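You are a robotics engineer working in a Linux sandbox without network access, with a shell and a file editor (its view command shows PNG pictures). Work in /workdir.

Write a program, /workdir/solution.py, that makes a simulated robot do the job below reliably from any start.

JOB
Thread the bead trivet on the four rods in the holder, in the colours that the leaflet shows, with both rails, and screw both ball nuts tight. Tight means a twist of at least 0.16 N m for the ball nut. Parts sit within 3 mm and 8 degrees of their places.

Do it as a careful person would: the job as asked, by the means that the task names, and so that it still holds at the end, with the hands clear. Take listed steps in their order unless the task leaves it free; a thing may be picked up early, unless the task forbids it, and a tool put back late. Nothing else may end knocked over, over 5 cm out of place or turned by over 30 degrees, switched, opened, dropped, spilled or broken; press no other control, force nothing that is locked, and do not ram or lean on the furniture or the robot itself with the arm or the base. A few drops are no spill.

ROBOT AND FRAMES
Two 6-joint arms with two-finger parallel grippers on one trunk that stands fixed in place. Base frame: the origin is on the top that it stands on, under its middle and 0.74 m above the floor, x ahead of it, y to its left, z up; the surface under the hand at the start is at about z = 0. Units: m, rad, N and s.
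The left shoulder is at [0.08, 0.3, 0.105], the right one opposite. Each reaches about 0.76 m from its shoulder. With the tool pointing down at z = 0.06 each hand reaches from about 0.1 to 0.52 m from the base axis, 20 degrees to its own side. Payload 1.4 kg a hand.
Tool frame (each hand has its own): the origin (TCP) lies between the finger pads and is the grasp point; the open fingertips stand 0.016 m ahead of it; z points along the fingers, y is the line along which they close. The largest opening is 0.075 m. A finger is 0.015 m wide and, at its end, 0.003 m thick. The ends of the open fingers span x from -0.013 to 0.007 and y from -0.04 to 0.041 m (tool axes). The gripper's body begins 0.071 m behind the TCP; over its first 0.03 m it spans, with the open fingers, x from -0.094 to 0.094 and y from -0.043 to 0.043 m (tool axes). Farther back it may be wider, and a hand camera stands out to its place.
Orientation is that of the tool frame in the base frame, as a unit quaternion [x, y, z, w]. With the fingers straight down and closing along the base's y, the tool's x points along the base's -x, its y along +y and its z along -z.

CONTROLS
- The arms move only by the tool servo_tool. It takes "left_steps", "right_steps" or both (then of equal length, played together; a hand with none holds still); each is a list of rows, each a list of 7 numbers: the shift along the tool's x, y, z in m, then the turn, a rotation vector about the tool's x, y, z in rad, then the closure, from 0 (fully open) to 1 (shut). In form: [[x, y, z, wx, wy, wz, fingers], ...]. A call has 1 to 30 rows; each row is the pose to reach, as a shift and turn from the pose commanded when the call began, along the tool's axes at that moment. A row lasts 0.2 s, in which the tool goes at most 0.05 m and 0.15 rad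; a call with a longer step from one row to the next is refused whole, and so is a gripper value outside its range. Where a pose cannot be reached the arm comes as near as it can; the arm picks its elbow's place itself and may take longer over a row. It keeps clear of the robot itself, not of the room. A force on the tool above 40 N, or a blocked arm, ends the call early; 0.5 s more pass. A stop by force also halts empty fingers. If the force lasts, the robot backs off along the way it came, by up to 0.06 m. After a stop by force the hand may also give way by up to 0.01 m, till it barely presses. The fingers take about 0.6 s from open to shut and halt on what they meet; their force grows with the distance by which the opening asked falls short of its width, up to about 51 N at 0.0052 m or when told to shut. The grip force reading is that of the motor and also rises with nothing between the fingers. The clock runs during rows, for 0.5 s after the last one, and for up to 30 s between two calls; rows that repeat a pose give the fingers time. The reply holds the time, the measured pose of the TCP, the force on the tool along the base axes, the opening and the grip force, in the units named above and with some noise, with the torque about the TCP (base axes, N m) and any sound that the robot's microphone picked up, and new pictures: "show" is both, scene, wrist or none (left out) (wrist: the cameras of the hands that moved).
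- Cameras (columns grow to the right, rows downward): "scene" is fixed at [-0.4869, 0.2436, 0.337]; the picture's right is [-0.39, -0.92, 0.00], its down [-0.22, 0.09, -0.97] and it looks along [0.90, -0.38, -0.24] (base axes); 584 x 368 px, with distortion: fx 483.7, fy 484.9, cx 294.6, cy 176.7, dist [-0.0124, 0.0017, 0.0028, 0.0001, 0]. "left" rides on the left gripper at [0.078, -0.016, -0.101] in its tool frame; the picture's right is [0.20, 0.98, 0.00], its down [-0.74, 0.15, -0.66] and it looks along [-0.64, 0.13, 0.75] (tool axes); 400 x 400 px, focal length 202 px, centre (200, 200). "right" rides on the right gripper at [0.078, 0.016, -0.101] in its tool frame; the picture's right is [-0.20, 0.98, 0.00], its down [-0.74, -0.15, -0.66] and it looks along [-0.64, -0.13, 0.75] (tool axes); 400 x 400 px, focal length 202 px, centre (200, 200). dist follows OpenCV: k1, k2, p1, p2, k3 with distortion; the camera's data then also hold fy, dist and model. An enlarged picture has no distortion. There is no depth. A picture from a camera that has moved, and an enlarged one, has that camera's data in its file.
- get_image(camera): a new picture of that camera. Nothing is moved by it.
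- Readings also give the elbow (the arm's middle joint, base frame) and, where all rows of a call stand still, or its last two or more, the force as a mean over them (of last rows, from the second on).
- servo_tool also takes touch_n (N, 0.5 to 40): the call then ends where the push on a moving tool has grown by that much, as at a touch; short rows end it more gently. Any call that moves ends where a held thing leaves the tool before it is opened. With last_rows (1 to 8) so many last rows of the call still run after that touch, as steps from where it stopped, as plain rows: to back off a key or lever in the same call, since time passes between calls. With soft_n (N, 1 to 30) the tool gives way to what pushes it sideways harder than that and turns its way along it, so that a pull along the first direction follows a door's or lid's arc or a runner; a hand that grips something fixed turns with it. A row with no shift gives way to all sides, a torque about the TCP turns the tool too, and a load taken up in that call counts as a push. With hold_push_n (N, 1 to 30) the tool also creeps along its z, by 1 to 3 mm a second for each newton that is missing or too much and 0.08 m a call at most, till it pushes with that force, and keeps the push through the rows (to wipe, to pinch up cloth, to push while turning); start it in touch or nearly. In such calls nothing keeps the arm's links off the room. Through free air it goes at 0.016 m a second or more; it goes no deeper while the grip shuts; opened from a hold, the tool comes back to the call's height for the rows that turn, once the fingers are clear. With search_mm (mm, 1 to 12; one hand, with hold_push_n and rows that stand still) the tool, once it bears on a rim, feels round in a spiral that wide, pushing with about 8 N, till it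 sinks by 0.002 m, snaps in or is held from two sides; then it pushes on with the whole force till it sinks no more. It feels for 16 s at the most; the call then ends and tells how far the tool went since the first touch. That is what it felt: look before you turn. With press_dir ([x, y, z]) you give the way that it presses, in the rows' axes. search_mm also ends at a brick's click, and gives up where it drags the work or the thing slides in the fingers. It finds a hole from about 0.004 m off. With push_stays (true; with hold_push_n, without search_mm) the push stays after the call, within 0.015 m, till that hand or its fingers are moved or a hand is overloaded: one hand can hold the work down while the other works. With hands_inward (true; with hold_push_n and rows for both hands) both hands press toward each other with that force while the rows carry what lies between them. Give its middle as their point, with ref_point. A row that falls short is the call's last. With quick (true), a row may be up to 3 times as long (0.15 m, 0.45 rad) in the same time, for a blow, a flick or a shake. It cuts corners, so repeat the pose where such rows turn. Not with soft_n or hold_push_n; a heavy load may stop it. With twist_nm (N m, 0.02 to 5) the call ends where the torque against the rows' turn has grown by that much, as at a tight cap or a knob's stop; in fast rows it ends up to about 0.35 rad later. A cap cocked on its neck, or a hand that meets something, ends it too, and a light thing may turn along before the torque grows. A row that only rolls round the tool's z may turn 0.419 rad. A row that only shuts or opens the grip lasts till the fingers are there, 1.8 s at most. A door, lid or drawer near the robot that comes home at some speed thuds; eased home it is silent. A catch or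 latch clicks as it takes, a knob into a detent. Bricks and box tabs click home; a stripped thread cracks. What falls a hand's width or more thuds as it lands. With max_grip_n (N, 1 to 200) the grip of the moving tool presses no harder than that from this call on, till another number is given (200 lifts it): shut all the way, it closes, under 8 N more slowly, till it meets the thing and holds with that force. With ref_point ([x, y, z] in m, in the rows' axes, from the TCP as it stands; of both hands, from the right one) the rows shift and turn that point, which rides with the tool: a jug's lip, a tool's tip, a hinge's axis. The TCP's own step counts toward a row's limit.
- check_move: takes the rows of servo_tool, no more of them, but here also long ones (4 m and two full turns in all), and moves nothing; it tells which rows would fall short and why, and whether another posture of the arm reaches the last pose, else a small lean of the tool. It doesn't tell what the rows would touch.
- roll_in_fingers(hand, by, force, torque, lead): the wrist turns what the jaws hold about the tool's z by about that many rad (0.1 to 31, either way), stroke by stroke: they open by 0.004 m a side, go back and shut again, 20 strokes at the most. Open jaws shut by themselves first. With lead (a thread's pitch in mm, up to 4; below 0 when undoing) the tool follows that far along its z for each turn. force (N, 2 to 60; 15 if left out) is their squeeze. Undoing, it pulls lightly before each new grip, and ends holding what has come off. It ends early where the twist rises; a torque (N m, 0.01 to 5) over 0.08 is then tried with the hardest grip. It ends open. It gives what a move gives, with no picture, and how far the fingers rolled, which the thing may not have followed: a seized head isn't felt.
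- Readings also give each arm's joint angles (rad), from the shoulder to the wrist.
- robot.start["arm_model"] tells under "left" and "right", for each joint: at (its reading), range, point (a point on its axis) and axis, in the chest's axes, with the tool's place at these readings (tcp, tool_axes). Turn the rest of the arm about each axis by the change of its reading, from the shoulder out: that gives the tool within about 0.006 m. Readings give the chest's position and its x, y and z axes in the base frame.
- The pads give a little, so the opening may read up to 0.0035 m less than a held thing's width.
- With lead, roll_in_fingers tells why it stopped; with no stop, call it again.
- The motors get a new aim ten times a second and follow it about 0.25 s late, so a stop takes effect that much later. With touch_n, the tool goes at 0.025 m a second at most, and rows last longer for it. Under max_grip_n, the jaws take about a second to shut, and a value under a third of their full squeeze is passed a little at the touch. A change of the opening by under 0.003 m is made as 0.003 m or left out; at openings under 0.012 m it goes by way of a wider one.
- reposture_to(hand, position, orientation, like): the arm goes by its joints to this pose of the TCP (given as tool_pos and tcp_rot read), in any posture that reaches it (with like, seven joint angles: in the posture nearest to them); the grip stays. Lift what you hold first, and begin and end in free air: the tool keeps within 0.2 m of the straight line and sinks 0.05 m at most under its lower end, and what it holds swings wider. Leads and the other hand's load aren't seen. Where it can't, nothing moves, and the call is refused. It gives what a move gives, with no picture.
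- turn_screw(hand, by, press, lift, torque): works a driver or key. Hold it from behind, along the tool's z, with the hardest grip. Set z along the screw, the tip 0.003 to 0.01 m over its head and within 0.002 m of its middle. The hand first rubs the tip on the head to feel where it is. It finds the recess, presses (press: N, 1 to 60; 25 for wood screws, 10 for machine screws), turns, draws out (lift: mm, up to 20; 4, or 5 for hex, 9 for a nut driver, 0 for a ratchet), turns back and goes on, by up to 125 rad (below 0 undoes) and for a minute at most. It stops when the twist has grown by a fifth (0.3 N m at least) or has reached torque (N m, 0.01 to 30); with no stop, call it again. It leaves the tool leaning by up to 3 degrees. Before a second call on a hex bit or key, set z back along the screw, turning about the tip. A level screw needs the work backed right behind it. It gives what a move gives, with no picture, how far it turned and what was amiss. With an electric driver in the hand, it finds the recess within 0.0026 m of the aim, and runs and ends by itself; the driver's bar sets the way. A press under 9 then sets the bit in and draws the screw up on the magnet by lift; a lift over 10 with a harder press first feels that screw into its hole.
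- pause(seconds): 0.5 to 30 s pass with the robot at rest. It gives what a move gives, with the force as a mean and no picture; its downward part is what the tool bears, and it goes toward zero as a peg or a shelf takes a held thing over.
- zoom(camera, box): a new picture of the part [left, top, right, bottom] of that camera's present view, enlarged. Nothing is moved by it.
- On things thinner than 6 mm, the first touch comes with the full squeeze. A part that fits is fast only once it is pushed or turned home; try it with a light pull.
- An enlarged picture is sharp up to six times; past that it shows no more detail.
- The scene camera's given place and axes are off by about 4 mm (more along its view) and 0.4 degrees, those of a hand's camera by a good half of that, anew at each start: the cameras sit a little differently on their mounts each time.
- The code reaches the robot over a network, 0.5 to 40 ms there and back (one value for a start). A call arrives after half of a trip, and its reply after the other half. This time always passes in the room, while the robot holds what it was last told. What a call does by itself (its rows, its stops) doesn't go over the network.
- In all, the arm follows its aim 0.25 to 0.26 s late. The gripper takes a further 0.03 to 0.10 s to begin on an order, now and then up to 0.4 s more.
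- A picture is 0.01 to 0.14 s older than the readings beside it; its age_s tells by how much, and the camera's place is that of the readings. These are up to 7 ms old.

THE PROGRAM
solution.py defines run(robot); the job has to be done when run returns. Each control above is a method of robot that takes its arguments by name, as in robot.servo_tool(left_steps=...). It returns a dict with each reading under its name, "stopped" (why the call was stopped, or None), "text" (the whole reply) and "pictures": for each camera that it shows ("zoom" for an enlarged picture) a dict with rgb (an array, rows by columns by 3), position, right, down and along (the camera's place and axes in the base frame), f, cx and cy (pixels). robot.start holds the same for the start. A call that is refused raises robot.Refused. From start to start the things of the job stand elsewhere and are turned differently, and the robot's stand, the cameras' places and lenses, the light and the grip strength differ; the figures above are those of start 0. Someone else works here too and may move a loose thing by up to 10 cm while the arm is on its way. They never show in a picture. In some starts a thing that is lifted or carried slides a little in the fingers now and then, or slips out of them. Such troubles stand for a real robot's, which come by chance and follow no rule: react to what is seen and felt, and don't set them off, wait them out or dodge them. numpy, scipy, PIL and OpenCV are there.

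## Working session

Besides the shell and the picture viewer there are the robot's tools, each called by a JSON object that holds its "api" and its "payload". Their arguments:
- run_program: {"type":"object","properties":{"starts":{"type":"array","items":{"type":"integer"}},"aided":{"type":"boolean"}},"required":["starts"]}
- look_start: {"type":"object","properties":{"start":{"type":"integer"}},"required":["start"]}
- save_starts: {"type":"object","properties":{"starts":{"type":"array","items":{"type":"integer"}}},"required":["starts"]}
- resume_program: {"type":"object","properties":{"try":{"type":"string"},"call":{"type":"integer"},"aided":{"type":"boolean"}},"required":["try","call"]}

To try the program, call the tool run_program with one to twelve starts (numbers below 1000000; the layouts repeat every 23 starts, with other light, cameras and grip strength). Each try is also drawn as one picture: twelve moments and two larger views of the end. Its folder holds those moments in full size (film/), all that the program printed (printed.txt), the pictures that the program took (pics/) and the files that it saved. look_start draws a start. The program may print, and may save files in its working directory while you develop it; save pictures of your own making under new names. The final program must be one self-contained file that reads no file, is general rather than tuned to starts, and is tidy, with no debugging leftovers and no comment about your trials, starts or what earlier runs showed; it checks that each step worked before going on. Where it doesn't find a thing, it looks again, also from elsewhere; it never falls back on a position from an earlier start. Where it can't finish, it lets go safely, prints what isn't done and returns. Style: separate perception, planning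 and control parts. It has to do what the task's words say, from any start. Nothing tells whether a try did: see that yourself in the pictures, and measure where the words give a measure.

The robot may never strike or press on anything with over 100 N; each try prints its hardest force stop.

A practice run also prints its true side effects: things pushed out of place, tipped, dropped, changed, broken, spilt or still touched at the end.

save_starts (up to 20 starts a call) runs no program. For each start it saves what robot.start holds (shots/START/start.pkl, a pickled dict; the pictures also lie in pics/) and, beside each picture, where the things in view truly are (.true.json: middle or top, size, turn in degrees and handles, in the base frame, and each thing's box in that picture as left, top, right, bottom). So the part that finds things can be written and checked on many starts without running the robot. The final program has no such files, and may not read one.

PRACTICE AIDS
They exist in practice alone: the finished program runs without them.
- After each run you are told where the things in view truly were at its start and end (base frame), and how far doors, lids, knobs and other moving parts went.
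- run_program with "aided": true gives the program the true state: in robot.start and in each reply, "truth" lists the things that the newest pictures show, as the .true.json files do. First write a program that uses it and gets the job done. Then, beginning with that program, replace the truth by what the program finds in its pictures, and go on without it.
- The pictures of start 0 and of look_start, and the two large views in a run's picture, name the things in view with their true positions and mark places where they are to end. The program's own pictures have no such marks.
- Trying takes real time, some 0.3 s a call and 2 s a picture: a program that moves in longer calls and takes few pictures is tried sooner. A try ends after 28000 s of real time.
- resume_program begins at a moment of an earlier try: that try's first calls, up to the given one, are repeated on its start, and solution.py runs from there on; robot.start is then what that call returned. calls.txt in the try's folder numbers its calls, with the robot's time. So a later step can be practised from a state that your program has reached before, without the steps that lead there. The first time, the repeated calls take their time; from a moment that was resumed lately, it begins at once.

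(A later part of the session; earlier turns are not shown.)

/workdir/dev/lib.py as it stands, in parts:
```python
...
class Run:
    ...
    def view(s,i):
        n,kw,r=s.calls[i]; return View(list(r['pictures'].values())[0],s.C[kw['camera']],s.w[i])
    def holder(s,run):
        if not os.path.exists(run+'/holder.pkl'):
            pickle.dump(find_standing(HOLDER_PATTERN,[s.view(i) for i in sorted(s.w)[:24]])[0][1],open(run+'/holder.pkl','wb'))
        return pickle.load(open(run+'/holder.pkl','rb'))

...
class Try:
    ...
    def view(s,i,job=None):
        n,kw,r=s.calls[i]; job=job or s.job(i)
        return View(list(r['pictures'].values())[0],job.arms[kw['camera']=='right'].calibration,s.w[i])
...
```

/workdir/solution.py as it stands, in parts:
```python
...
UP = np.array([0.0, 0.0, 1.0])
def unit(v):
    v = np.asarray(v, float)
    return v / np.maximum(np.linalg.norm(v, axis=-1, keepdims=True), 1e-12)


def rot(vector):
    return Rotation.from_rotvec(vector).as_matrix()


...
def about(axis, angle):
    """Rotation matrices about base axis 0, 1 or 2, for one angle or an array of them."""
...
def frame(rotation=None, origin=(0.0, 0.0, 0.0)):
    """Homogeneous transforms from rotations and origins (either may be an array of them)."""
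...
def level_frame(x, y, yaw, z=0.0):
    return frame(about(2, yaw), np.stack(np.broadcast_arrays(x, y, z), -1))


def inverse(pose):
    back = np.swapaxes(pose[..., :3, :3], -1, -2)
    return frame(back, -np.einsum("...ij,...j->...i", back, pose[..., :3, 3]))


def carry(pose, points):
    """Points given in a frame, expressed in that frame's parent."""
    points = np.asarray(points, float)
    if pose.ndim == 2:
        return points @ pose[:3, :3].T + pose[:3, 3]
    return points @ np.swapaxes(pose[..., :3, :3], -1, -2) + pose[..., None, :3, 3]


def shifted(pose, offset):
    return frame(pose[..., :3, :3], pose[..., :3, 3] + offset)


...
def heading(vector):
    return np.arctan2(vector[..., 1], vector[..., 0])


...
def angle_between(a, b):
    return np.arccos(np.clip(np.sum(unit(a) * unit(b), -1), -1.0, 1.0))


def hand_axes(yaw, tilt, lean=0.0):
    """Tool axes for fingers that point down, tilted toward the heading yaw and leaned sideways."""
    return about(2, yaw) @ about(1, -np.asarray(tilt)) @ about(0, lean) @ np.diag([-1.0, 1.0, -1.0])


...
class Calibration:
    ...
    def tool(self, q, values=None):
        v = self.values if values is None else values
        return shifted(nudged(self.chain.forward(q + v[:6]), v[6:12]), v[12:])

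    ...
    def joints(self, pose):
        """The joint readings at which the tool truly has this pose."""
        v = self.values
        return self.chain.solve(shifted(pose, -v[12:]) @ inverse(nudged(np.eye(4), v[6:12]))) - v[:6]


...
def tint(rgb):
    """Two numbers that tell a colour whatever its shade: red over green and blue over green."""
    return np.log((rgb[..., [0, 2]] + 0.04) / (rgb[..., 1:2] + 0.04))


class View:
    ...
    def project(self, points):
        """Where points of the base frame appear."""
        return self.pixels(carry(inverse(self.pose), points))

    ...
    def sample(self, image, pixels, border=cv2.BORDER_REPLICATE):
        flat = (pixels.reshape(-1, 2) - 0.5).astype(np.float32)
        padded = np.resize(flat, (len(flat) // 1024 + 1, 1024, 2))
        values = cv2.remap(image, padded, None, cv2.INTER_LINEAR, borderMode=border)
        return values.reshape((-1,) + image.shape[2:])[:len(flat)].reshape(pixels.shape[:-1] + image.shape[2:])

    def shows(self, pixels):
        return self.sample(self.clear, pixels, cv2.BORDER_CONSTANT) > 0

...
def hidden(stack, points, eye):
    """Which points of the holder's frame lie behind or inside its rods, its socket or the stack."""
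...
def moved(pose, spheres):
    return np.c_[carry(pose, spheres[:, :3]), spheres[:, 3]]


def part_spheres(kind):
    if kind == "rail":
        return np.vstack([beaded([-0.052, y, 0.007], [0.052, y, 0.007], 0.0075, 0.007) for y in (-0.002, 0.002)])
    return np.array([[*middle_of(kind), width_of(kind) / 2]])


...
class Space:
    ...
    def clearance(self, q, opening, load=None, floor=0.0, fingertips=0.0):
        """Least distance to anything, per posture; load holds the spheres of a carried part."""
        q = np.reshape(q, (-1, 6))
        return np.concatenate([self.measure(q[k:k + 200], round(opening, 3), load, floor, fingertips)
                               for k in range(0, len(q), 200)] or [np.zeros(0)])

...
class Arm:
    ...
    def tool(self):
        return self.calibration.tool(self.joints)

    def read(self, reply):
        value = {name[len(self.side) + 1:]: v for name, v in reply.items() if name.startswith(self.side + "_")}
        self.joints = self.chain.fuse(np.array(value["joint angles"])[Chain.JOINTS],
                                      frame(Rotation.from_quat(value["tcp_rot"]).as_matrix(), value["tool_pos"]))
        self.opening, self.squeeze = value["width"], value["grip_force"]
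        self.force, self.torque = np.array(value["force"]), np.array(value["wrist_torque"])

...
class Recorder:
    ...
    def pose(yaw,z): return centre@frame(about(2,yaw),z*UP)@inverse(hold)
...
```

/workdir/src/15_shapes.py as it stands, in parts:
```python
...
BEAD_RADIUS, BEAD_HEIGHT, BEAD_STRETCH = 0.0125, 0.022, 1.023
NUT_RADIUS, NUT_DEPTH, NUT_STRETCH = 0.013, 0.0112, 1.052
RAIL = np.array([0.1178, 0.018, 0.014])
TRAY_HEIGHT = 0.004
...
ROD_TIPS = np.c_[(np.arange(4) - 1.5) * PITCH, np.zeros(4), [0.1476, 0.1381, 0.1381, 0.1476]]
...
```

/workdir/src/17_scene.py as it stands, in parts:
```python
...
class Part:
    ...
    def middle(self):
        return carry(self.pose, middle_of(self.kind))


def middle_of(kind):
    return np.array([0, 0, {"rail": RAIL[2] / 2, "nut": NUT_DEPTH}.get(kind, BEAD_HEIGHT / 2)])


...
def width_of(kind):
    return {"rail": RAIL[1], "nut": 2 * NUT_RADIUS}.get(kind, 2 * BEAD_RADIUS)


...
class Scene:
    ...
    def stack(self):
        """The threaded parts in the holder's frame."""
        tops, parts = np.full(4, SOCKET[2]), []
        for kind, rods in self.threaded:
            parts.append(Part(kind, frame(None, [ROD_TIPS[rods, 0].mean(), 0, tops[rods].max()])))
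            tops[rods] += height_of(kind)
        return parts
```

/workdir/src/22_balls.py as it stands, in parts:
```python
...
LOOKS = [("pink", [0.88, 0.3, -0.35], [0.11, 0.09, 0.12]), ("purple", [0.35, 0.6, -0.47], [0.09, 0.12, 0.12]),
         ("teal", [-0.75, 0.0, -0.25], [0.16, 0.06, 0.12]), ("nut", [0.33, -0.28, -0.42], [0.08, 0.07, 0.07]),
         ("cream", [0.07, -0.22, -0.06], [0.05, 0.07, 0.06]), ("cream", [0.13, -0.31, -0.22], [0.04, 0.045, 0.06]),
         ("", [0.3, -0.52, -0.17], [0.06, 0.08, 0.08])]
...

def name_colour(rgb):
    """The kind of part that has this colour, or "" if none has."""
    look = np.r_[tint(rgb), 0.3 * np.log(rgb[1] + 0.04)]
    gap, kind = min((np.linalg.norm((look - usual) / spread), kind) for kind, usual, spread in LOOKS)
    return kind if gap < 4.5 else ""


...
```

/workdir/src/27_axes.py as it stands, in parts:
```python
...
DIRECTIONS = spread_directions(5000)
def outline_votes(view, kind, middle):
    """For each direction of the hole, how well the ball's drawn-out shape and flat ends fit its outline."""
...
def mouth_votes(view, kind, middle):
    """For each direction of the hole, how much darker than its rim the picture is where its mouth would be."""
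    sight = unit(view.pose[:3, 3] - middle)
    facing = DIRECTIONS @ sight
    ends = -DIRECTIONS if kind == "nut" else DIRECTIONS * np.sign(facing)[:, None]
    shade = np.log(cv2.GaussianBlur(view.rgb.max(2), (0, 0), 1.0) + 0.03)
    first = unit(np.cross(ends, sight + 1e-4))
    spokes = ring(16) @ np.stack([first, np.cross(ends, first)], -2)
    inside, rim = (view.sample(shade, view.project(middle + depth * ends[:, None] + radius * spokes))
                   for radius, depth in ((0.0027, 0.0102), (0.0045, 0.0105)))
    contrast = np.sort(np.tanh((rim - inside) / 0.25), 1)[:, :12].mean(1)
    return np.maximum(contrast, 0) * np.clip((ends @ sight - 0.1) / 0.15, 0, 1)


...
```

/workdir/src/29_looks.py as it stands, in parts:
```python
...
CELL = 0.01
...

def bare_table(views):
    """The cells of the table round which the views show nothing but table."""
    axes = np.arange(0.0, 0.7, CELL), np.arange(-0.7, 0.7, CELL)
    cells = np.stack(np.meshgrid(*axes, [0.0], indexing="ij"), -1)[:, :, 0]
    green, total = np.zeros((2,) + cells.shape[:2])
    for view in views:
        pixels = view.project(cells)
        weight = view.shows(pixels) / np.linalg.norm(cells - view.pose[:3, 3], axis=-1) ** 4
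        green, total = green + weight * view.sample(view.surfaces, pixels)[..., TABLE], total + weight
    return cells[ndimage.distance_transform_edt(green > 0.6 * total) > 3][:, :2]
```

```bash
cd /workdir; python3 - <<'E'
import re
def sub(path,old,new,count=1):
    s=open(path).read(); assert old in s,(path,old); open(path,'w').write(s.replace(old,new,count))
# ---- axes
s=open('src/27_axes.py').read()
s=s[:s.index('    return np.maximum(contrast, 0)')]+'''    return (contrast - 0.3) * np.clip((ends @ sight - 0.15) / 0.2, 0, 1)


def hole_axis(view, kind, pose):
    """The direction from a ball's underside to its top; in doubt, one near that of the given pose."""
    middle = carry(pose, middle_of(kind))
    votes = outline_votes(view, kind, middle) + mouth_votes(view, kind, middle)
    votes += 0.12 * np.clip((DIRECTIONS @ pose[:3, 2] - 0.5) / 0.3, 0, 1)
    near = DIRECTIONS @ DIRECTIONS[votes.argmax()] > 0.98
    return unit(np.exp((votes[near] - votes.max()) / 0.03) @ DIRECTIONS[near])


def tipped(kind, pose, axis):
    """A ball's pose, turned about its middle till its hole points along the axis."""
    turn = rot(unit(np.cross(pose[:3, 2], axis)) * angle_between(pose[:3, 2], axis))
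    return frame(turn @ pose[:3, :3], carry(pose, middle_of(kind))) @ frame(None, -middle_of(kind))
'''
open('src/27_axes.py','w').write(s)
sub('src/17_scene.py','''        return carry(self.pose, middle_of(self.kind))
''','''        return carry(self.pose, middle_of(self.kind))

    @property
    def upright(self):
        return self.pose[2, 2] > 0.8
''')
sub('src/15_shapes.py','RAIL = np.array','THREAD_LEAD = 0.001\nRAIL = np.array')
# ---- looks
sub('src/29_looks.py','def bare_table','''def colour_share(view, scene):
    """What share of the last threaded bead's place shows its colour; None if the place is out of sight."""
    *others, bead = scene.stack()
    eye = carry(inverse(scene.holder), view.pose[:3, 3])
    normals = DIRECTIONS[::10]
    normals = normals[(normals @ unit(eye - bead.middle) > 0.5) & (np.abs(normals[:, 2]) < 0.8)]
    points = bead.middle + BEAD_RADIUS * normals
    pixels = view.project(carry(scene.holder, points[~hidden(others, points, eye)]))
    pixels = pixels[view.shows(pixels)]
    if len(pixels) < 15:
        return None
    return np.mean([name_colour(rgb, dimness=2.0) == bead.kind for rgb in view.sample(view.rgb, pixels)])


def bare_table''')
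sub('src/22_balls.py','''def name_colour(rgb):
    """The kind of part that has this colour, or "" if none has."""
    look = np.r_[tint(rgb), 0.3 * np.log(rgb[1] + 0.04)]
    gap, kind = min((np.linalg.norm((look - usual) / spread), kind) for kind, usual, spread in LOOKS)
''','''def name_colour(rgb, dimness=1.0):
    """The kind of part that has this colour, or "" if none has; with dimness, its brightness counts less."""
    look = np.r_[tint(rgb), 0.3 * np.log(rgb[1] + 0.04)]
    gap, kind = min((np.linalg.norm((look - usual) / spread / [1, 1, dimness]), kind) for kind, usual, spread in LOOKS)
''')
E
cat > src/42_grasps.py <<'E'


# ---------------------------------------------------------------- grips, and where they work

STANDOFF, HOVER = 0.045, 0.016
YAWS = np.radians(np.arange(0, 360, 10))
FIRST_TURN, TURNING_OPENING = np.radians(80), 0.04


@dataclass(eq=False)
class Grip:
    """A way of holding a part: its pose in the tool's frame when it is taken and when it is put."""
    approach: np.ndarray
    hold: np.ndarray
    cost: float = 0.0
    direct: bool = False
    room: float = 0.022

    def opening(self, kind):
        return width_of(kind) + self.room


def pinched(kind, tilt, lean=0, skew=0, offset=0.0, depth=0.009):
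    """The pose of a part in the frame of a tool that holds it at these angles, in degrees."""
    axes = hand_axes(*np.radians([skew, tilt, lean]))
    pinch = [-0.002, 0, 0.0135 if kind == "rail" else depth]
    return inverse(frame(axes, middle_of(kind) + [offset, 0, 0.001 * (kind == "rail")] - axes @ pinch))


@lru_cache
def grips(kind):
    """Square grips, fit for threading, and awkward ones that get a part out of a corner."""
    def cost(tilt, lean=0, skew=0, offset=0.0):
        return (abs(tilt - 20) / 20) ** 2 + abs(lean) / 6 + abs(skew) / 12 + abs(offset) / 0.03

    found = [Grip(pinched(kind, tilt), pinched(kind, tilt), cost(tilt), True)
             for tilt in (-30, -15, 0, 10, 15, 20, 25, 30, 35, 40)]
    if kind == "rail":
        ways = itertools.product((0, 20, 35), (-14, 0, 14), (-22, 0, 22), (-0.04, 0.0, 0.04))
        return found + [Grip(pinched(kind, *way), pinched(kind, way[0]) if not way[3] else
                             pinched(kind, way[0], offset=way[3]), cost(*way)) for way in ways if any(way[1:])]
    for way in itertools.product((-25, -10, 5, 20, 35), (-16, -9, 0, 9, 16)):
        found.append(Grip(*[pinched(kind, *way, depth=0.011)] * 2, cost(*way) + 1, room=0.01))
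    return found


@lru_cache
def righting_grips(kind):
    """Grips on a ball that lies with its top toward x, after which it is put down nearly on its foot."""
    tilts = [(-35, 40), (-32, 42), (-30, 40)]
    return ([Grip(pinched(kind, back), pinched(kind, ahead), k) for k, (back, ahead) in enumerate(tilts)]
            + [Grip(pinched(kind, ahead, skew=180), pinched(kind, back), k) for k, (back, ahead) in enumerate(tilts)])


def release_opening(kind):
    return width_of(kind) + 0.007


def sinking(kind):
    """How far below the highest tip of its rods a part's underside is taken before it is let go."""
    return {"rail": 0.018, "nut": 0.004}.get(kind, 0.015)


def turned(kind, poses):
    """The poses in which a part is as good as in the given ones."""
    turns = frame(about(2, np.array([0, np.pi]) if kind == "rail" else YAWS))
    return (np.reshape(poses, (-1, 1, 4, 4)) @ turns).reshape(-1, 4, 4)


def stances(part):
    """The level poses by which a loose part's grips are reckoned."""
    if part.upright or part.kind == "rail":
        return turned(part.kind, part.pose)
    yaws = np.radians([-7, 0, 7] if part.kind == "nut" else [-7, 0, 7, 173, 180, 187])
    return frame(about(2, heading(part.pose[:3, 2]) + yaws), part.middle - middle_of(part.kind))


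def withdrawn(tool, distance):
    return tool @ frame(None, np.multiply.outer(distance, -UP))


def spun(pose, pivot, angles):
    """A pose turned about the z axis of another."""
    return pivot @ frame(about(2, angles)) @ inverse(pivot) @ pose


def mouth_of(rods):
    """Where, in the holder's frame, a part's underside first meets its rods."""
    return ROD_TIPS[rods].mean(0) * [1, 1, 0] + ROD_TIPS[rods].max(0) * UP


@dataclass(eq=False)
class Option:
    """A grip on a part in some pose, the pose of the tool for it, and how much it is disliked."""
    grip: Grip
    part: np.ndarray
    tool: np.ndarray
    cost: float


def rate(space, poses, choices, holds, path, room, least, enough):
    """Options for every grip at every pose whose path is in reach and clear."""
    if not len(poses) or not choices:
        return []
    tools = (poses[None] @ inverse(np.array(holds))[:, None]).reshape(-1, 4, 4)
    q = space.calibration.joints(path(tools[:, None]))
    slack = space.calibration.chain.slack(q).min(1)
    usable = np.nonzero(slack > 0.05)[0]
    if not len(usable):
        return []
    gaps = room(q[usable]).reshape(len(usable), -1).min(1)
    strain = 0.6 * (q[usable, 0, 4] - np.pi / 2) ** 2 + 0.3 * q[usable, 0, 5] ** 2 + 0.05 / slack[usable]
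    costs = strain + 4 * np.clip((enough - gaps) / (enough - least), 0, 1) ** 2
    return [Option(choices[k // len(poses)], poses[k % len(poses)], tools[k], cost + choices[k // len(poses)].cost)
            for k, cost, gap in zip(usable, costs, gaps) if gap > least]


def table_options(space, kind, poses, choices, held=False):
    """Ways to take a part from the table in these poses, or to set a held one down there."""
    options = []
    for opening in {grip.opening(kind) for grip in choices}:
        alike = [grip for grip in choices if grip.opening(kind) == opening]
        options += rate(space, poses, alike, [grip.hold if held else grip.approach for grip in alike],
                        lambda tools: withdrawn(tools, np.array([0, 0.5, 1]) * STANDOFF),
                        partial(space.clearance, opening=opening, fingertips=0.02), 0.005, 0.016)
    return options


def rod_options(space, holder, kind, rods, choices):
    """Ways to bring a part over its rods and down onto them; a view along the row is disliked."""
    mouth = holder @ frame(None, mouth_of(rods))

    def path(tools):
        down = shifted(tools, np.multiply.outer([0, HOVER + 0.008, -sinking(kind)], UP))
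        if kind == "nut":
            down = np.hstack([down, spun(down[:, 2:], mouth, -FIRST_TURN * np.arange(1, 5) / 4)])
        return np.hstack([down, withdrawn(down[:, -1:], np.array([0.015, 0.03]))])

    options = rate(space, turned(kind, mouth), choices, [grip.hold for grip in choices],
                   path, partial(space.clearance, opening=release_opening(kind)), 0.002, 0.007)
    for option in options:
        option.cost += 0.8 * (option.tool[:3, 1] @ holder[:3, 1]) ** 4
    return options


def cheapest_by(key, options):
    return {key(option): option for option in sorted(options, key=lambda option: -option.cost)}
E
cat > src/44_plans.py <<'E'


# ---------------------------------------------------------------- which arm takes which part where

@dataclass
class Move:
    """One carry of a part: onto its rods or, if it has a put, to a better place on the table."""
    arm: object
    part: Part
    take: Option
    put: Option
    cost: float


@dataclass
class Stroke:
    """The clockwise arc through which an arm can turn a nut: the grip, and the first and last heading."""
    arm: object
    hold: np.ndarray
    first: float
    last: float
    cost: float

    def tools(self, nut, start, end, step):
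        """Poses of the tool round a nut from one heading to another."""
        yaws = np.linspace(start, end, int(abs(end - start) / step) + 3)[1:]
        return nut @ frame(about(2, yaws)) @ inverse(self.hold)


def ways_onto(spaces, scene, kind, rods):
    """For each arm and grip, the best way of bringing such a part onto the rods."""
    direct = [grip for grip in grips(kind) if grip.direct]
    return {arm: cheapest_by(lambda o: o.grip, rod_options(space([]), scene.holder, kind, rods, direct))
            for arm, space in spaces.items()}


def direct_moves(spaces, parts, onto):
    return [Move(arm, part, take, None, take.cost + onto[arm][take.grip].cost)
            for arm, space in spaces.items() for part in parts if part.upright
            for take in table_options(space([part]), part.kind, stances(part), list(onto[arm]))]


def free_spots(scene, kind, without=None):
    """Poses on the bare table in which such a part would lie well clear of everything else."""
    cells = scene.bare[(np.round(scene.bare / CELL) % 3 == 0).all(1)]
    yaws = np.radians(np.arange(0, 180, 20)) if kind == "rail" else np.zeros(1)
    poses = level_frame(cells[:, :1], cells[:, 1:], yaws).reshape(-1, 4, 4)
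    half = np.array([RAIL[0] / 2 if kind == "rail" else 0.0, 0, 0])
    spine = carry(poses, np.linspace(-half, half, 7))[..., :2]
    others = [moved(p.pose, part_spheres(p.kind))[:, :2] for p in scene.loose if p is not without]
    on_bare = cKDTree(scene.bare).query(spine)[0].max(1) < CELL
    return poses[on_bare & (cKDTree(np.vstack(others + [[[9.0, 9.0]]])).query(spine)[0].min(1) > 0.055)]


def handy_spots(spaces, scene, kind, onto, without=None):
    """Free spots from which such a part can be brought onto its rods, each with the cost of that."""
    spots, handy = free_spots(scene, kind, without), {}
    poses = turned(kind, spots)
    for arm, space in spaces.items():
        choices = sorted(onto[arm], key=lambda grip: onto[arm][grip].cost)[:3]
        for option in table_options(space([without]), kind, poses, choices):
            key, cost = spot_key(kind, option.part), option.cost + onto[arm][option.grip].cost
            if key not in handy or cost < handy[key][0]:
                handy[key] = cost, option.part
    return dict(sorted(handy.items(), key=lambda item: item[1][0])[:150 if kind == "rail" else 40])


def spot_key(kind, pose):
    along = pose[:2, 0] * (kind == "rail")
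    return tuple(np.round(np.r_[pose[:2, 3], np.abs(along), np.prod(along)], 3))


def put_options(space, kind, handy, choices):
    """Ways to set a held part down on handy spots, with the cost of going on from there."""
    options = table_options(space, kind, turned(kind, [pose for _, pose in handy.values()]), choices, held=True)
    for option in options:
        option.cost += handy[spot_key(kind, option.part)][0] - option.grip.cost
    return options


def relay_moves(spaces, scene, parts, onto):
    """Moves to places on the table from which a part can then be brought onto its rods."""
    moves = []
    for part in parts:
        handy = handy_spots(spaces, scene, part.kind, onto, part)
        for arm, space in spaces.items():
            choices = grips(part.kind) if part.upright else righting_grips(part.kind)
            takes = cheapest_by(lambda o: o.grip, table_options(space([part]), part.kind, stances(part), choices))
            choices = sorted(takes, key=lambda grip: takes[grip].cost)[:8]
            moves += [Move(arm, part, takes[put.grip], put, takes[put.grip].cost + put.cost)
                      for put in put_options(space([part]), part.kind, handy, choices)]
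    return moves


def nut_strokes(spaces, nut):
    """For each arm and some tilts of its hand, the widest arc through which it can turn a seated nut."""
    yaws, strokes = np.radians(np.arange(360, -360, -5)), []
    for (arm, space), tilt in itertools.product(spaces.items(), (15, 20, 25, 30, 35)):
        hold, room = pinched("nut", tilt, depth=0.008), space([])
        tools = shifted(nut, 0.005 * UP) @ frame(about(2, yaws)) @ inverse(hold)
        q = room.calibration.joints(np.stack([tools, withdrawn(tools, 0.02)], 1))
        usable = room.calibration.chain.slack(q).min(1) > 0.07
        usable[usable] = room.clearance(q[usable, 0], TURNING_OPENING) > 0.002
        runs, count = ndimage.label(usable)
        if count:
            arc = yaws[runs == 1 + np.bincount(runs)[1:].argmax()]
            spare = max(len(arc) - 27, 0) // 2
            first, last = arc[spare], arc[-1 - spare]
            if first - last > 0.6:
                strokes.append(Stroke(arm, hold, first, last, 8 / (first - last) + abs(tilt - 20) / 30))
    return strokes
E
grep -n "skew, offset\|hand_axes(0.0, np.radians(tilt))" -r runs/022_start11/solution.py | head; grep -n "def make_grip" -A9 runs/022_start11/solution.py
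```

```text
1140:                seen_from_tool(hand_axes(0.0, np.radians(tilt))), cost, not (lean or skew or offset))
1147:        found += [make_grip(kind, tilt, lean, skew, offset) for tilt in (0, 20, 35) for lean in (-14, 0, 14)
1133:def make_grip(kind, tilt, lean=0, skew=0, offset=0.0):
1134-    def seen_from_tool(axes):
1135-        pinch = [-0.002, 0, 0.014 if kind == "rail" else 0.010]
1136-        return inverse(frame(axes, middle_of(kind) + [offset, 0, 0.001 * (kind not in COLOURS)] - axes @ pinch))
1137-
1138-    cost = (abs(tilt - 20) / 20) ** 2 + abs(lean) / 6 + abs(skew) / 12 + abs(offset) / 0.03
1139-    return Grip(seen_from_tool(hand_axes(*np.radians([skew, tilt, lean]))),
1140-                seen_from_tool(hand_axes(0.0, np.radians(tilt))), cost, not (lean or skew or offset))
1141-
1142-
```

```bash
cd /workdir && ls && wc -l src/*.py && cat build.sh && cat src/00_head.py src/10_geometry.py src/15_shapes.py src/17_scene.py
```

```text
__pycache__
build.sh
dev
exp
kin.py
mont.py
pics
runs
shots
solution.py
src
start0
tmp
   14 src/00_head.py
  167 src/10_geometry.py
   57 src/15_shapes.py
   59 src/17_scene.py
  115 src/20_view.py
  138 src/22_balls.py
  120 src/24_calibrate.py
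   95 src/26_patterns.py
   64 src/27_axes.py
   55 src/27_leaflet.py
  173 src/28_edges.py
   51 src/29_looks.py
  150 src/40_space.py
  147 src/42_grasps.py
  111 src/44_plans.py
  199 src/50_arm.py
  284 src/60_job.py
 1999 total
#!/bin/bash
# build.sh [experiment.py] : concatenates the sources (plus recorder and an experiment) into solution.py
cd /workdir
if [ -n "$1" ]; then cat src/*.py dev/rec.py "$@" > solution.py; else cat src/*.py > solution.py; fi
python3 -m py_compile solution.py
"""Threads a bead trivet on the four rods of its holder and screws both ball nuts tight."""

import itertools
from dataclasses import dataclass, field
from functools import cached_property, lru_cache, partial

import cv2
import numpy as np
from scipy import ndimage
from scipy.optimize import least_squares
from scipy.sparse.csgraph import dijkstra
from scipy.spatial import ConvexHull, cKDTree
from scipy.spatial.distance import cdist
from scipy.spatial.transform import Rotation


# ======================================================================================
# Geometry and kinematics
# ======================================================================================

UP = np.array([0.0, 0.0, 1.0])


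def unit(v):
    v = np.asarray(v, float)
    return v / np.maximum(np.linalg.norm(v, axis=-1, keepdims=True), 1e-12)


def rot(vector):
    return Rotation.from_rotvec(vector).as_matrix()


def rotvec(matrix):
    return Rotation.from_matrix(matrix).as_rotvec()


def about(axis, angle):
    """Rotation matrices about base axis 0, 1 or 2, for one angle or an array of them."""
    angle = np.asarray(angle, float)
    out = np.zeros(angle.shape + (3, 3))
    i, j = (axis + 1) % 3, (axis + 2) % 3
    out[..., axis, axis] = 1.0
    out[..., i, i] = out[..., j, j] = np.cos(angle)
    out[..., j, i] = np.sin(angle)
    out[..., i, j] = -np.sin(angle)
    return out


def frame(rotation=None, origin=(0.0, 0.0, 0.0)):
    """Homogeneous transforms from rotations and origins (either may be an array of them)."""
    rotation = np.eye(3) if rotation is None else np.asarray(rotation)
    origin = np.asarray(origin, float)
    out = np.zeros(np.broadcast_shapes(rotation.shape[:-2], origin.shape[:-1]) + (4, 4))
    out[..., :3, :3] = rotation
    out[..., :3, 3] = origin
    out[..., 3, 3] = 1.0
    return out


def level_frame(x, y, yaw, z=0.0):
    return frame(about(2, yaw), np.stack(np.broadcast_arrays(x, y, z), -1))


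def inverse(pose):
    back = np.swapaxes(pose[..., :3, :3], -1, -2)
    return frame(back, -np.einsum("...ij,...j->...i", back, pose[..., :3, 3]))


def carry(pose, points):
    """Points given in a frame, expressed in that frame's parent."""
    points = np.asarray(points, float)
    if pose.ndim == 2:
        return points @ pose[:3, :3].T + pose[:3, 3]
    return points @ np.swapaxes(pose[..., :3, :3], -1, -2) + pose[..., None, :3, 3]


def shifted(pose, offset):
    return frame(pose[..., :3, :3], pose[..., :3, 3] + offset)


def nudged(pose, twist):
    """The pose turned and shifted a little along its own axes."""
    return pose @ frame(rot(twist[:3]), twist[3:])


def gap_between(pose, goal, point=(0.0, 0.0, 0.0)):
    """The shift of a point and the turn, both in the parent's axes, that lead from a pose to a goal."""
    return np.r_[carry(goal, point) - carry(pose, point), rotvec(goal[:3, :3] @ pose[:3, :3].T)]


def heading(vector):
    return np.arctan2(vector[..., 1], vector[..., 0])


def wrap(angle, period=2 * np.pi):
    return (angle + period / 2) % period - period / 2


def angle_between(a, b):
    return np.arccos(np.clip(np.sum(unit(a) * unit(b), -1), -1.0, 1.0))


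def hand_axes(yaw, tilt, lean=0.0):
    """Tool axes for fingers that point down, tilted toward the heading yaw and leaned sideways."""
    return about(2, yaw) @ about(1, -np.asarray(tilt)) @ about(0, lean) @ np.diag([-1.0, 1.0, -1.0])


class Chain:
    """Closed-form kinematics of one arm: a yaw joint, three pitch joints, a swing and a roll."""

    JOINTS = [0, 1, 3, 4, 5, 6]
    SQUARE = np.array([0.0, 0.0, np.pi / 2, np.pi / 2, np.pi / 2, 0.0])

    def __init__(self, model, chest):
        turns = self.SQUARE - np.array(model["at"])[self.JOINTS]
        moved, points, axes = np.eye(4), [], []
        for joint, turn in zip(self.JOINTS, turns):
            point, axis = np.array(model["point"][joint]) + chest, unit(model["axis"][joint])
            points.append(carry(moved, point))
            axes.append(moved[:3, :3] @ axis)
            moved = moved @ frame(rot(axis * turn), point - rot(axis * turn) @ point)
        flat = np.array([1.0, 0.0, 1.0])
        wrist = np.array([points[5][0], points[0][1], points[4][2]])
        self.limits = np.array(model["range"])[self.JOINTS]
        self.signs = np.sign([axes[0][2], axes[1][1], axes[2][1], axes[3][1], axes[4][0], axes[5][2]])
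        self.foot = points[0] * [1.0, 1.0, 0.0]
        self.links = [(b - a) * flat for a, b in zip([self.foot] + points[1:4], points[1:4] + [wrist])]
        self.tool = frame(hand_axes(0.0, 0.0), (carry(moved, np.array(model["tcp"]) + chest) - wrist) * flat)

    def skeleton(self, q):
        """Shoulder, elbow, forearm end and wrist, and the pose of the tool."""
        a = (np.asarray(q) - self.SQUARE) * self.signs
        axes = about(2, a[..., 0])
        points = [self.foot + axes @ self.links[0]]
        for k in (1, 2, 3):
            axes = axes @ about(1, a[..., k])
            points.append(points[-1] + axes @ self.links[k])
        axes = axes @ about(0, a[..., 4]) @ about(2, a[..., 5])
        return np.stack(points, -2), frame(axes, points[-1]) @ self.tool

    def forward(self, q):
        return self.skeleton(q)[1]

    def solve(self, pose):
        """Joint angles for tool poses, elbow up; NaN where the arm is too short."""
        wrist = pose @ inverse(self.tool)
        reach = wrist[..., :3, 3] - self.foot
        yaw = heading(reach)
        axes = about(2, -yaw) @ wrist[..., :3, :3]
        pitch = np.arctan2(axes[..., 0, 2], axes[..., 2, 2])
        swing = -np.arcsin(np.clip(axes[..., 1, 2], -1.0, 1.0))
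        roll = np.arctan2(axes[..., 1, 0], axes[..., 1, 1])
        shoulder, upper, fore, drop = (link[0] + 1j * link[2] for link in self.links)
        span = np.hypot(reach[..., 0], reach[..., 1]) + 1j * reach[..., 2]
        span = span - shoulder - drop * np.exp(-1j * pitch)
        cosine = (abs(span) ** 2 + abs(upper) ** 2 - abs(fore) ** 2) / (2 * abs(span) * abs(upper))
        spread = np.where(np.abs(cosine) < 1, np.arccos(np.clip(cosine, -1.0, 1.0)), np.nan)
        first = np.angle(upper) - np.angle(span) - spread
        with np.errstate(invalid="ignore"):
            second = wrap(np.angle(fore) - np.angle(span - upper * np.exp(-1j * first)) - first)
        a = np.stack([yaw, first, second, pitch - first - second, swing, roll], -1)
        return self.SQUARE + a * self.signs

    def slack(self, q):
        """Distance of the tightest joint from its limit; negative where the pose is out of reach."""
        room = np.minimum(q - self.limits[:, 0], self.limits[:, 1] - q)
        return np.nan_to_num(room.min(-1), nan=-1.0)

    def jacobian(self, q, point=(0.0, 0.0, 0.0)):
        """Shift of a point of the tool (rows 0-2) and turn of the tool (rows 3-5) per joint."""
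        step = 1e-5
        here, there = self.forward(q), self.forward(q + step * np.eye(6))
        shift = carry(there, [point])[:, 0] - carry(here, point)
        return np.hstack([shift, rotvec(there[:, :3, :3] @ here[:3, :3].T)]).T / step

    def fuse(self, q, pose):
        """The joint angles that agree best with both the joints' and the tool's readings."""
        error = gap_between(self.forward(q), pose)
        weights = np.repeat([8.0, 1.0], 3)
        design = np.vstack([self.jacobian(q) * weights[:, None], np.eye(6)])
        return q + np.linalg.lstsq(design, np.r_[error * weights, np.zeros(6)], rcond=None)[0]


# ======================================================================================
# Shapes of the parts and of the gripper
# ======================================================================================

COLOURS = ("pink", "purple", "teal", "cream")
BEAD_RADIUS, BEAD_HEIGHT, BEAD_STRETCH = 0.0125, 0.022, 1.023
NUT_RADIUS, NUT_DEPTH, NUT_STRETCH = 0.013, 0.0112, 1.052
THREAD_LEAD = 0.001
RAIL = np.array([0.1178, 0.018, 0.014])
TRAY_HEIGHT = 0.004
PLATE = np.array([0.1893, 0.0695, 0.0094])
PLATE_FOOT, SCREW, SCREW_RADIUS = 0.002, np.array([0.0838, 0.0, 0.0119]), 0.004
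SOCKET = np.array([0.143, 0.043, 0.024])
ROD_RADIUS, TIP_RADIUS, RAIL_HOLE, PITCH = 0.003, 0.0019, 0.0036, 0.02655
ROD_TIPS = np.c_[(np.arange(4) - 1.5) * PITCH, np.zeros(4), [0.1476, 0.1381, 0.1381, 0.1476]]
SHEET, SHEET_SLOPE, SHEET_STAND = (0.420, 0.297), np.radians(60), 0.2
FULL_OPENING, FINGERTIP = 0.075, np.array([0.0061, 0.0017, 0.0149])


def corners(low, high):
    return np.array(np.meshgrid(*zip(low, high), indexing="ij")).reshape(3, -1).T


def ring(count):
    angles = np.arange(count) * 2 * np.pi / count
    return np.stack([np.cos(angles), np.sin(angles)], -1)


def finger(sign, opening):
    """Corners of one finger in the tool frame."""
    sections = [(0.016, -0.007, 0.003), (-0.013, -0.024, 0.007), (-0.060, -0.064, 0.025)]
    return np.array([[x, sign * (opening / 2 + y), z]
                     for z, back, thickness in sections for x in (back, 0.007) for y in (0.0, thickness)])


def gripper_pieces(opening):
    """Convex pieces of the gripper in the tool frame: both fingers and the palm."""
    half = max(0.043, opening / 2 + 0.027)
    return [finger(-1, opening), finger(1, opening),
            corners([-0.094, -half, -0.095], [0.007, half, -0.061])]


def on_sheet(across, up):
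    """Points of the leaflet's sheet, measured from its lower left corner, in the leaflet's frame."""
    across, up = np.broadcast_arrays(across, up)
    return np.stack([across - SHEET[0] / 2, up * np.cos(SHEET_SLOPE), up * np.sin(SHEET_SLOPE)], -1)


def leaflet_corners():
    sheet = on_sheet([0, SHEET[0], 0, SHEET[0]], [0, 0, SHEET[1], SHEET[1]])
    return np.vstack([sheet, sheet[:2] + [0, SHEET_STAND, 0]])


def box_corners(size, floor=0.0):
    return corners([-size[0] / 2, -size[1] / 2, floor], [size[0] / 2, size[1] / 2, floor + size[2]])


# ---------------------------------------------------------------- what stands on the table

@dataclass(eq=False)
class Part:
    """A bead, nut or rail; its frame lies in the middle of its underside."""
    kind: str
    pose: np.ndarray

    @property
    def place(self):
        return self.pose[:3, 3]

    @property
    def middle(self):
        return carry(self.pose, middle_of(self.kind))

    @property
    def upright(self):
        return self.pose[2, 2] > 0.8


def middle_of(kind):
    return np.array([0, 0, {"rail": RAIL[2] / 2, "nut": NUT_DEPTH}.get(kind, BEAD_HEIGHT / 2)])


def height_of(kind):
    return {"rail": RAIL[2], "nut": NUT_DEPTH + NUT_RADIUS * NUT_STRETCH}.get(kind, BEAD_HEIGHT)


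def width_of(kind):
    return {"rail": RAIL[1], "nut": 2 * NUT_RADIUS}.get(kind, 2 * BEAD_RADIUS)


def stretch_of(kind):
    return NUT_STRETCH if kind == "nut" else BEAD_STRETCH


@dataclass
class Scene:
    holder: np.ndarray
    leaflet: np.ndarray
    loose: list
    bare: np.ndarray = None
    threaded: list = field(default_factory=list)

    def tops(self):
        """Height of the stack on each rod."""
        return np.array([SOCKET[2] + sum(height_of(kind) for kind, rods in self.threaded if rod in rods)
                         for rod in range(4)])

    def stack(self):
        """The threaded parts in the holder's frame."""
        tops, parts = np.full(4, SOCKET[2]), []
        for kind, rods in self.threaded:
            parts.append(Part(kind, frame(None, [ROD_TIPS[rods, 0].mean(), 0, tops[rods].max()])))
            tops[rods] += height_of(kind)
        return parts
```

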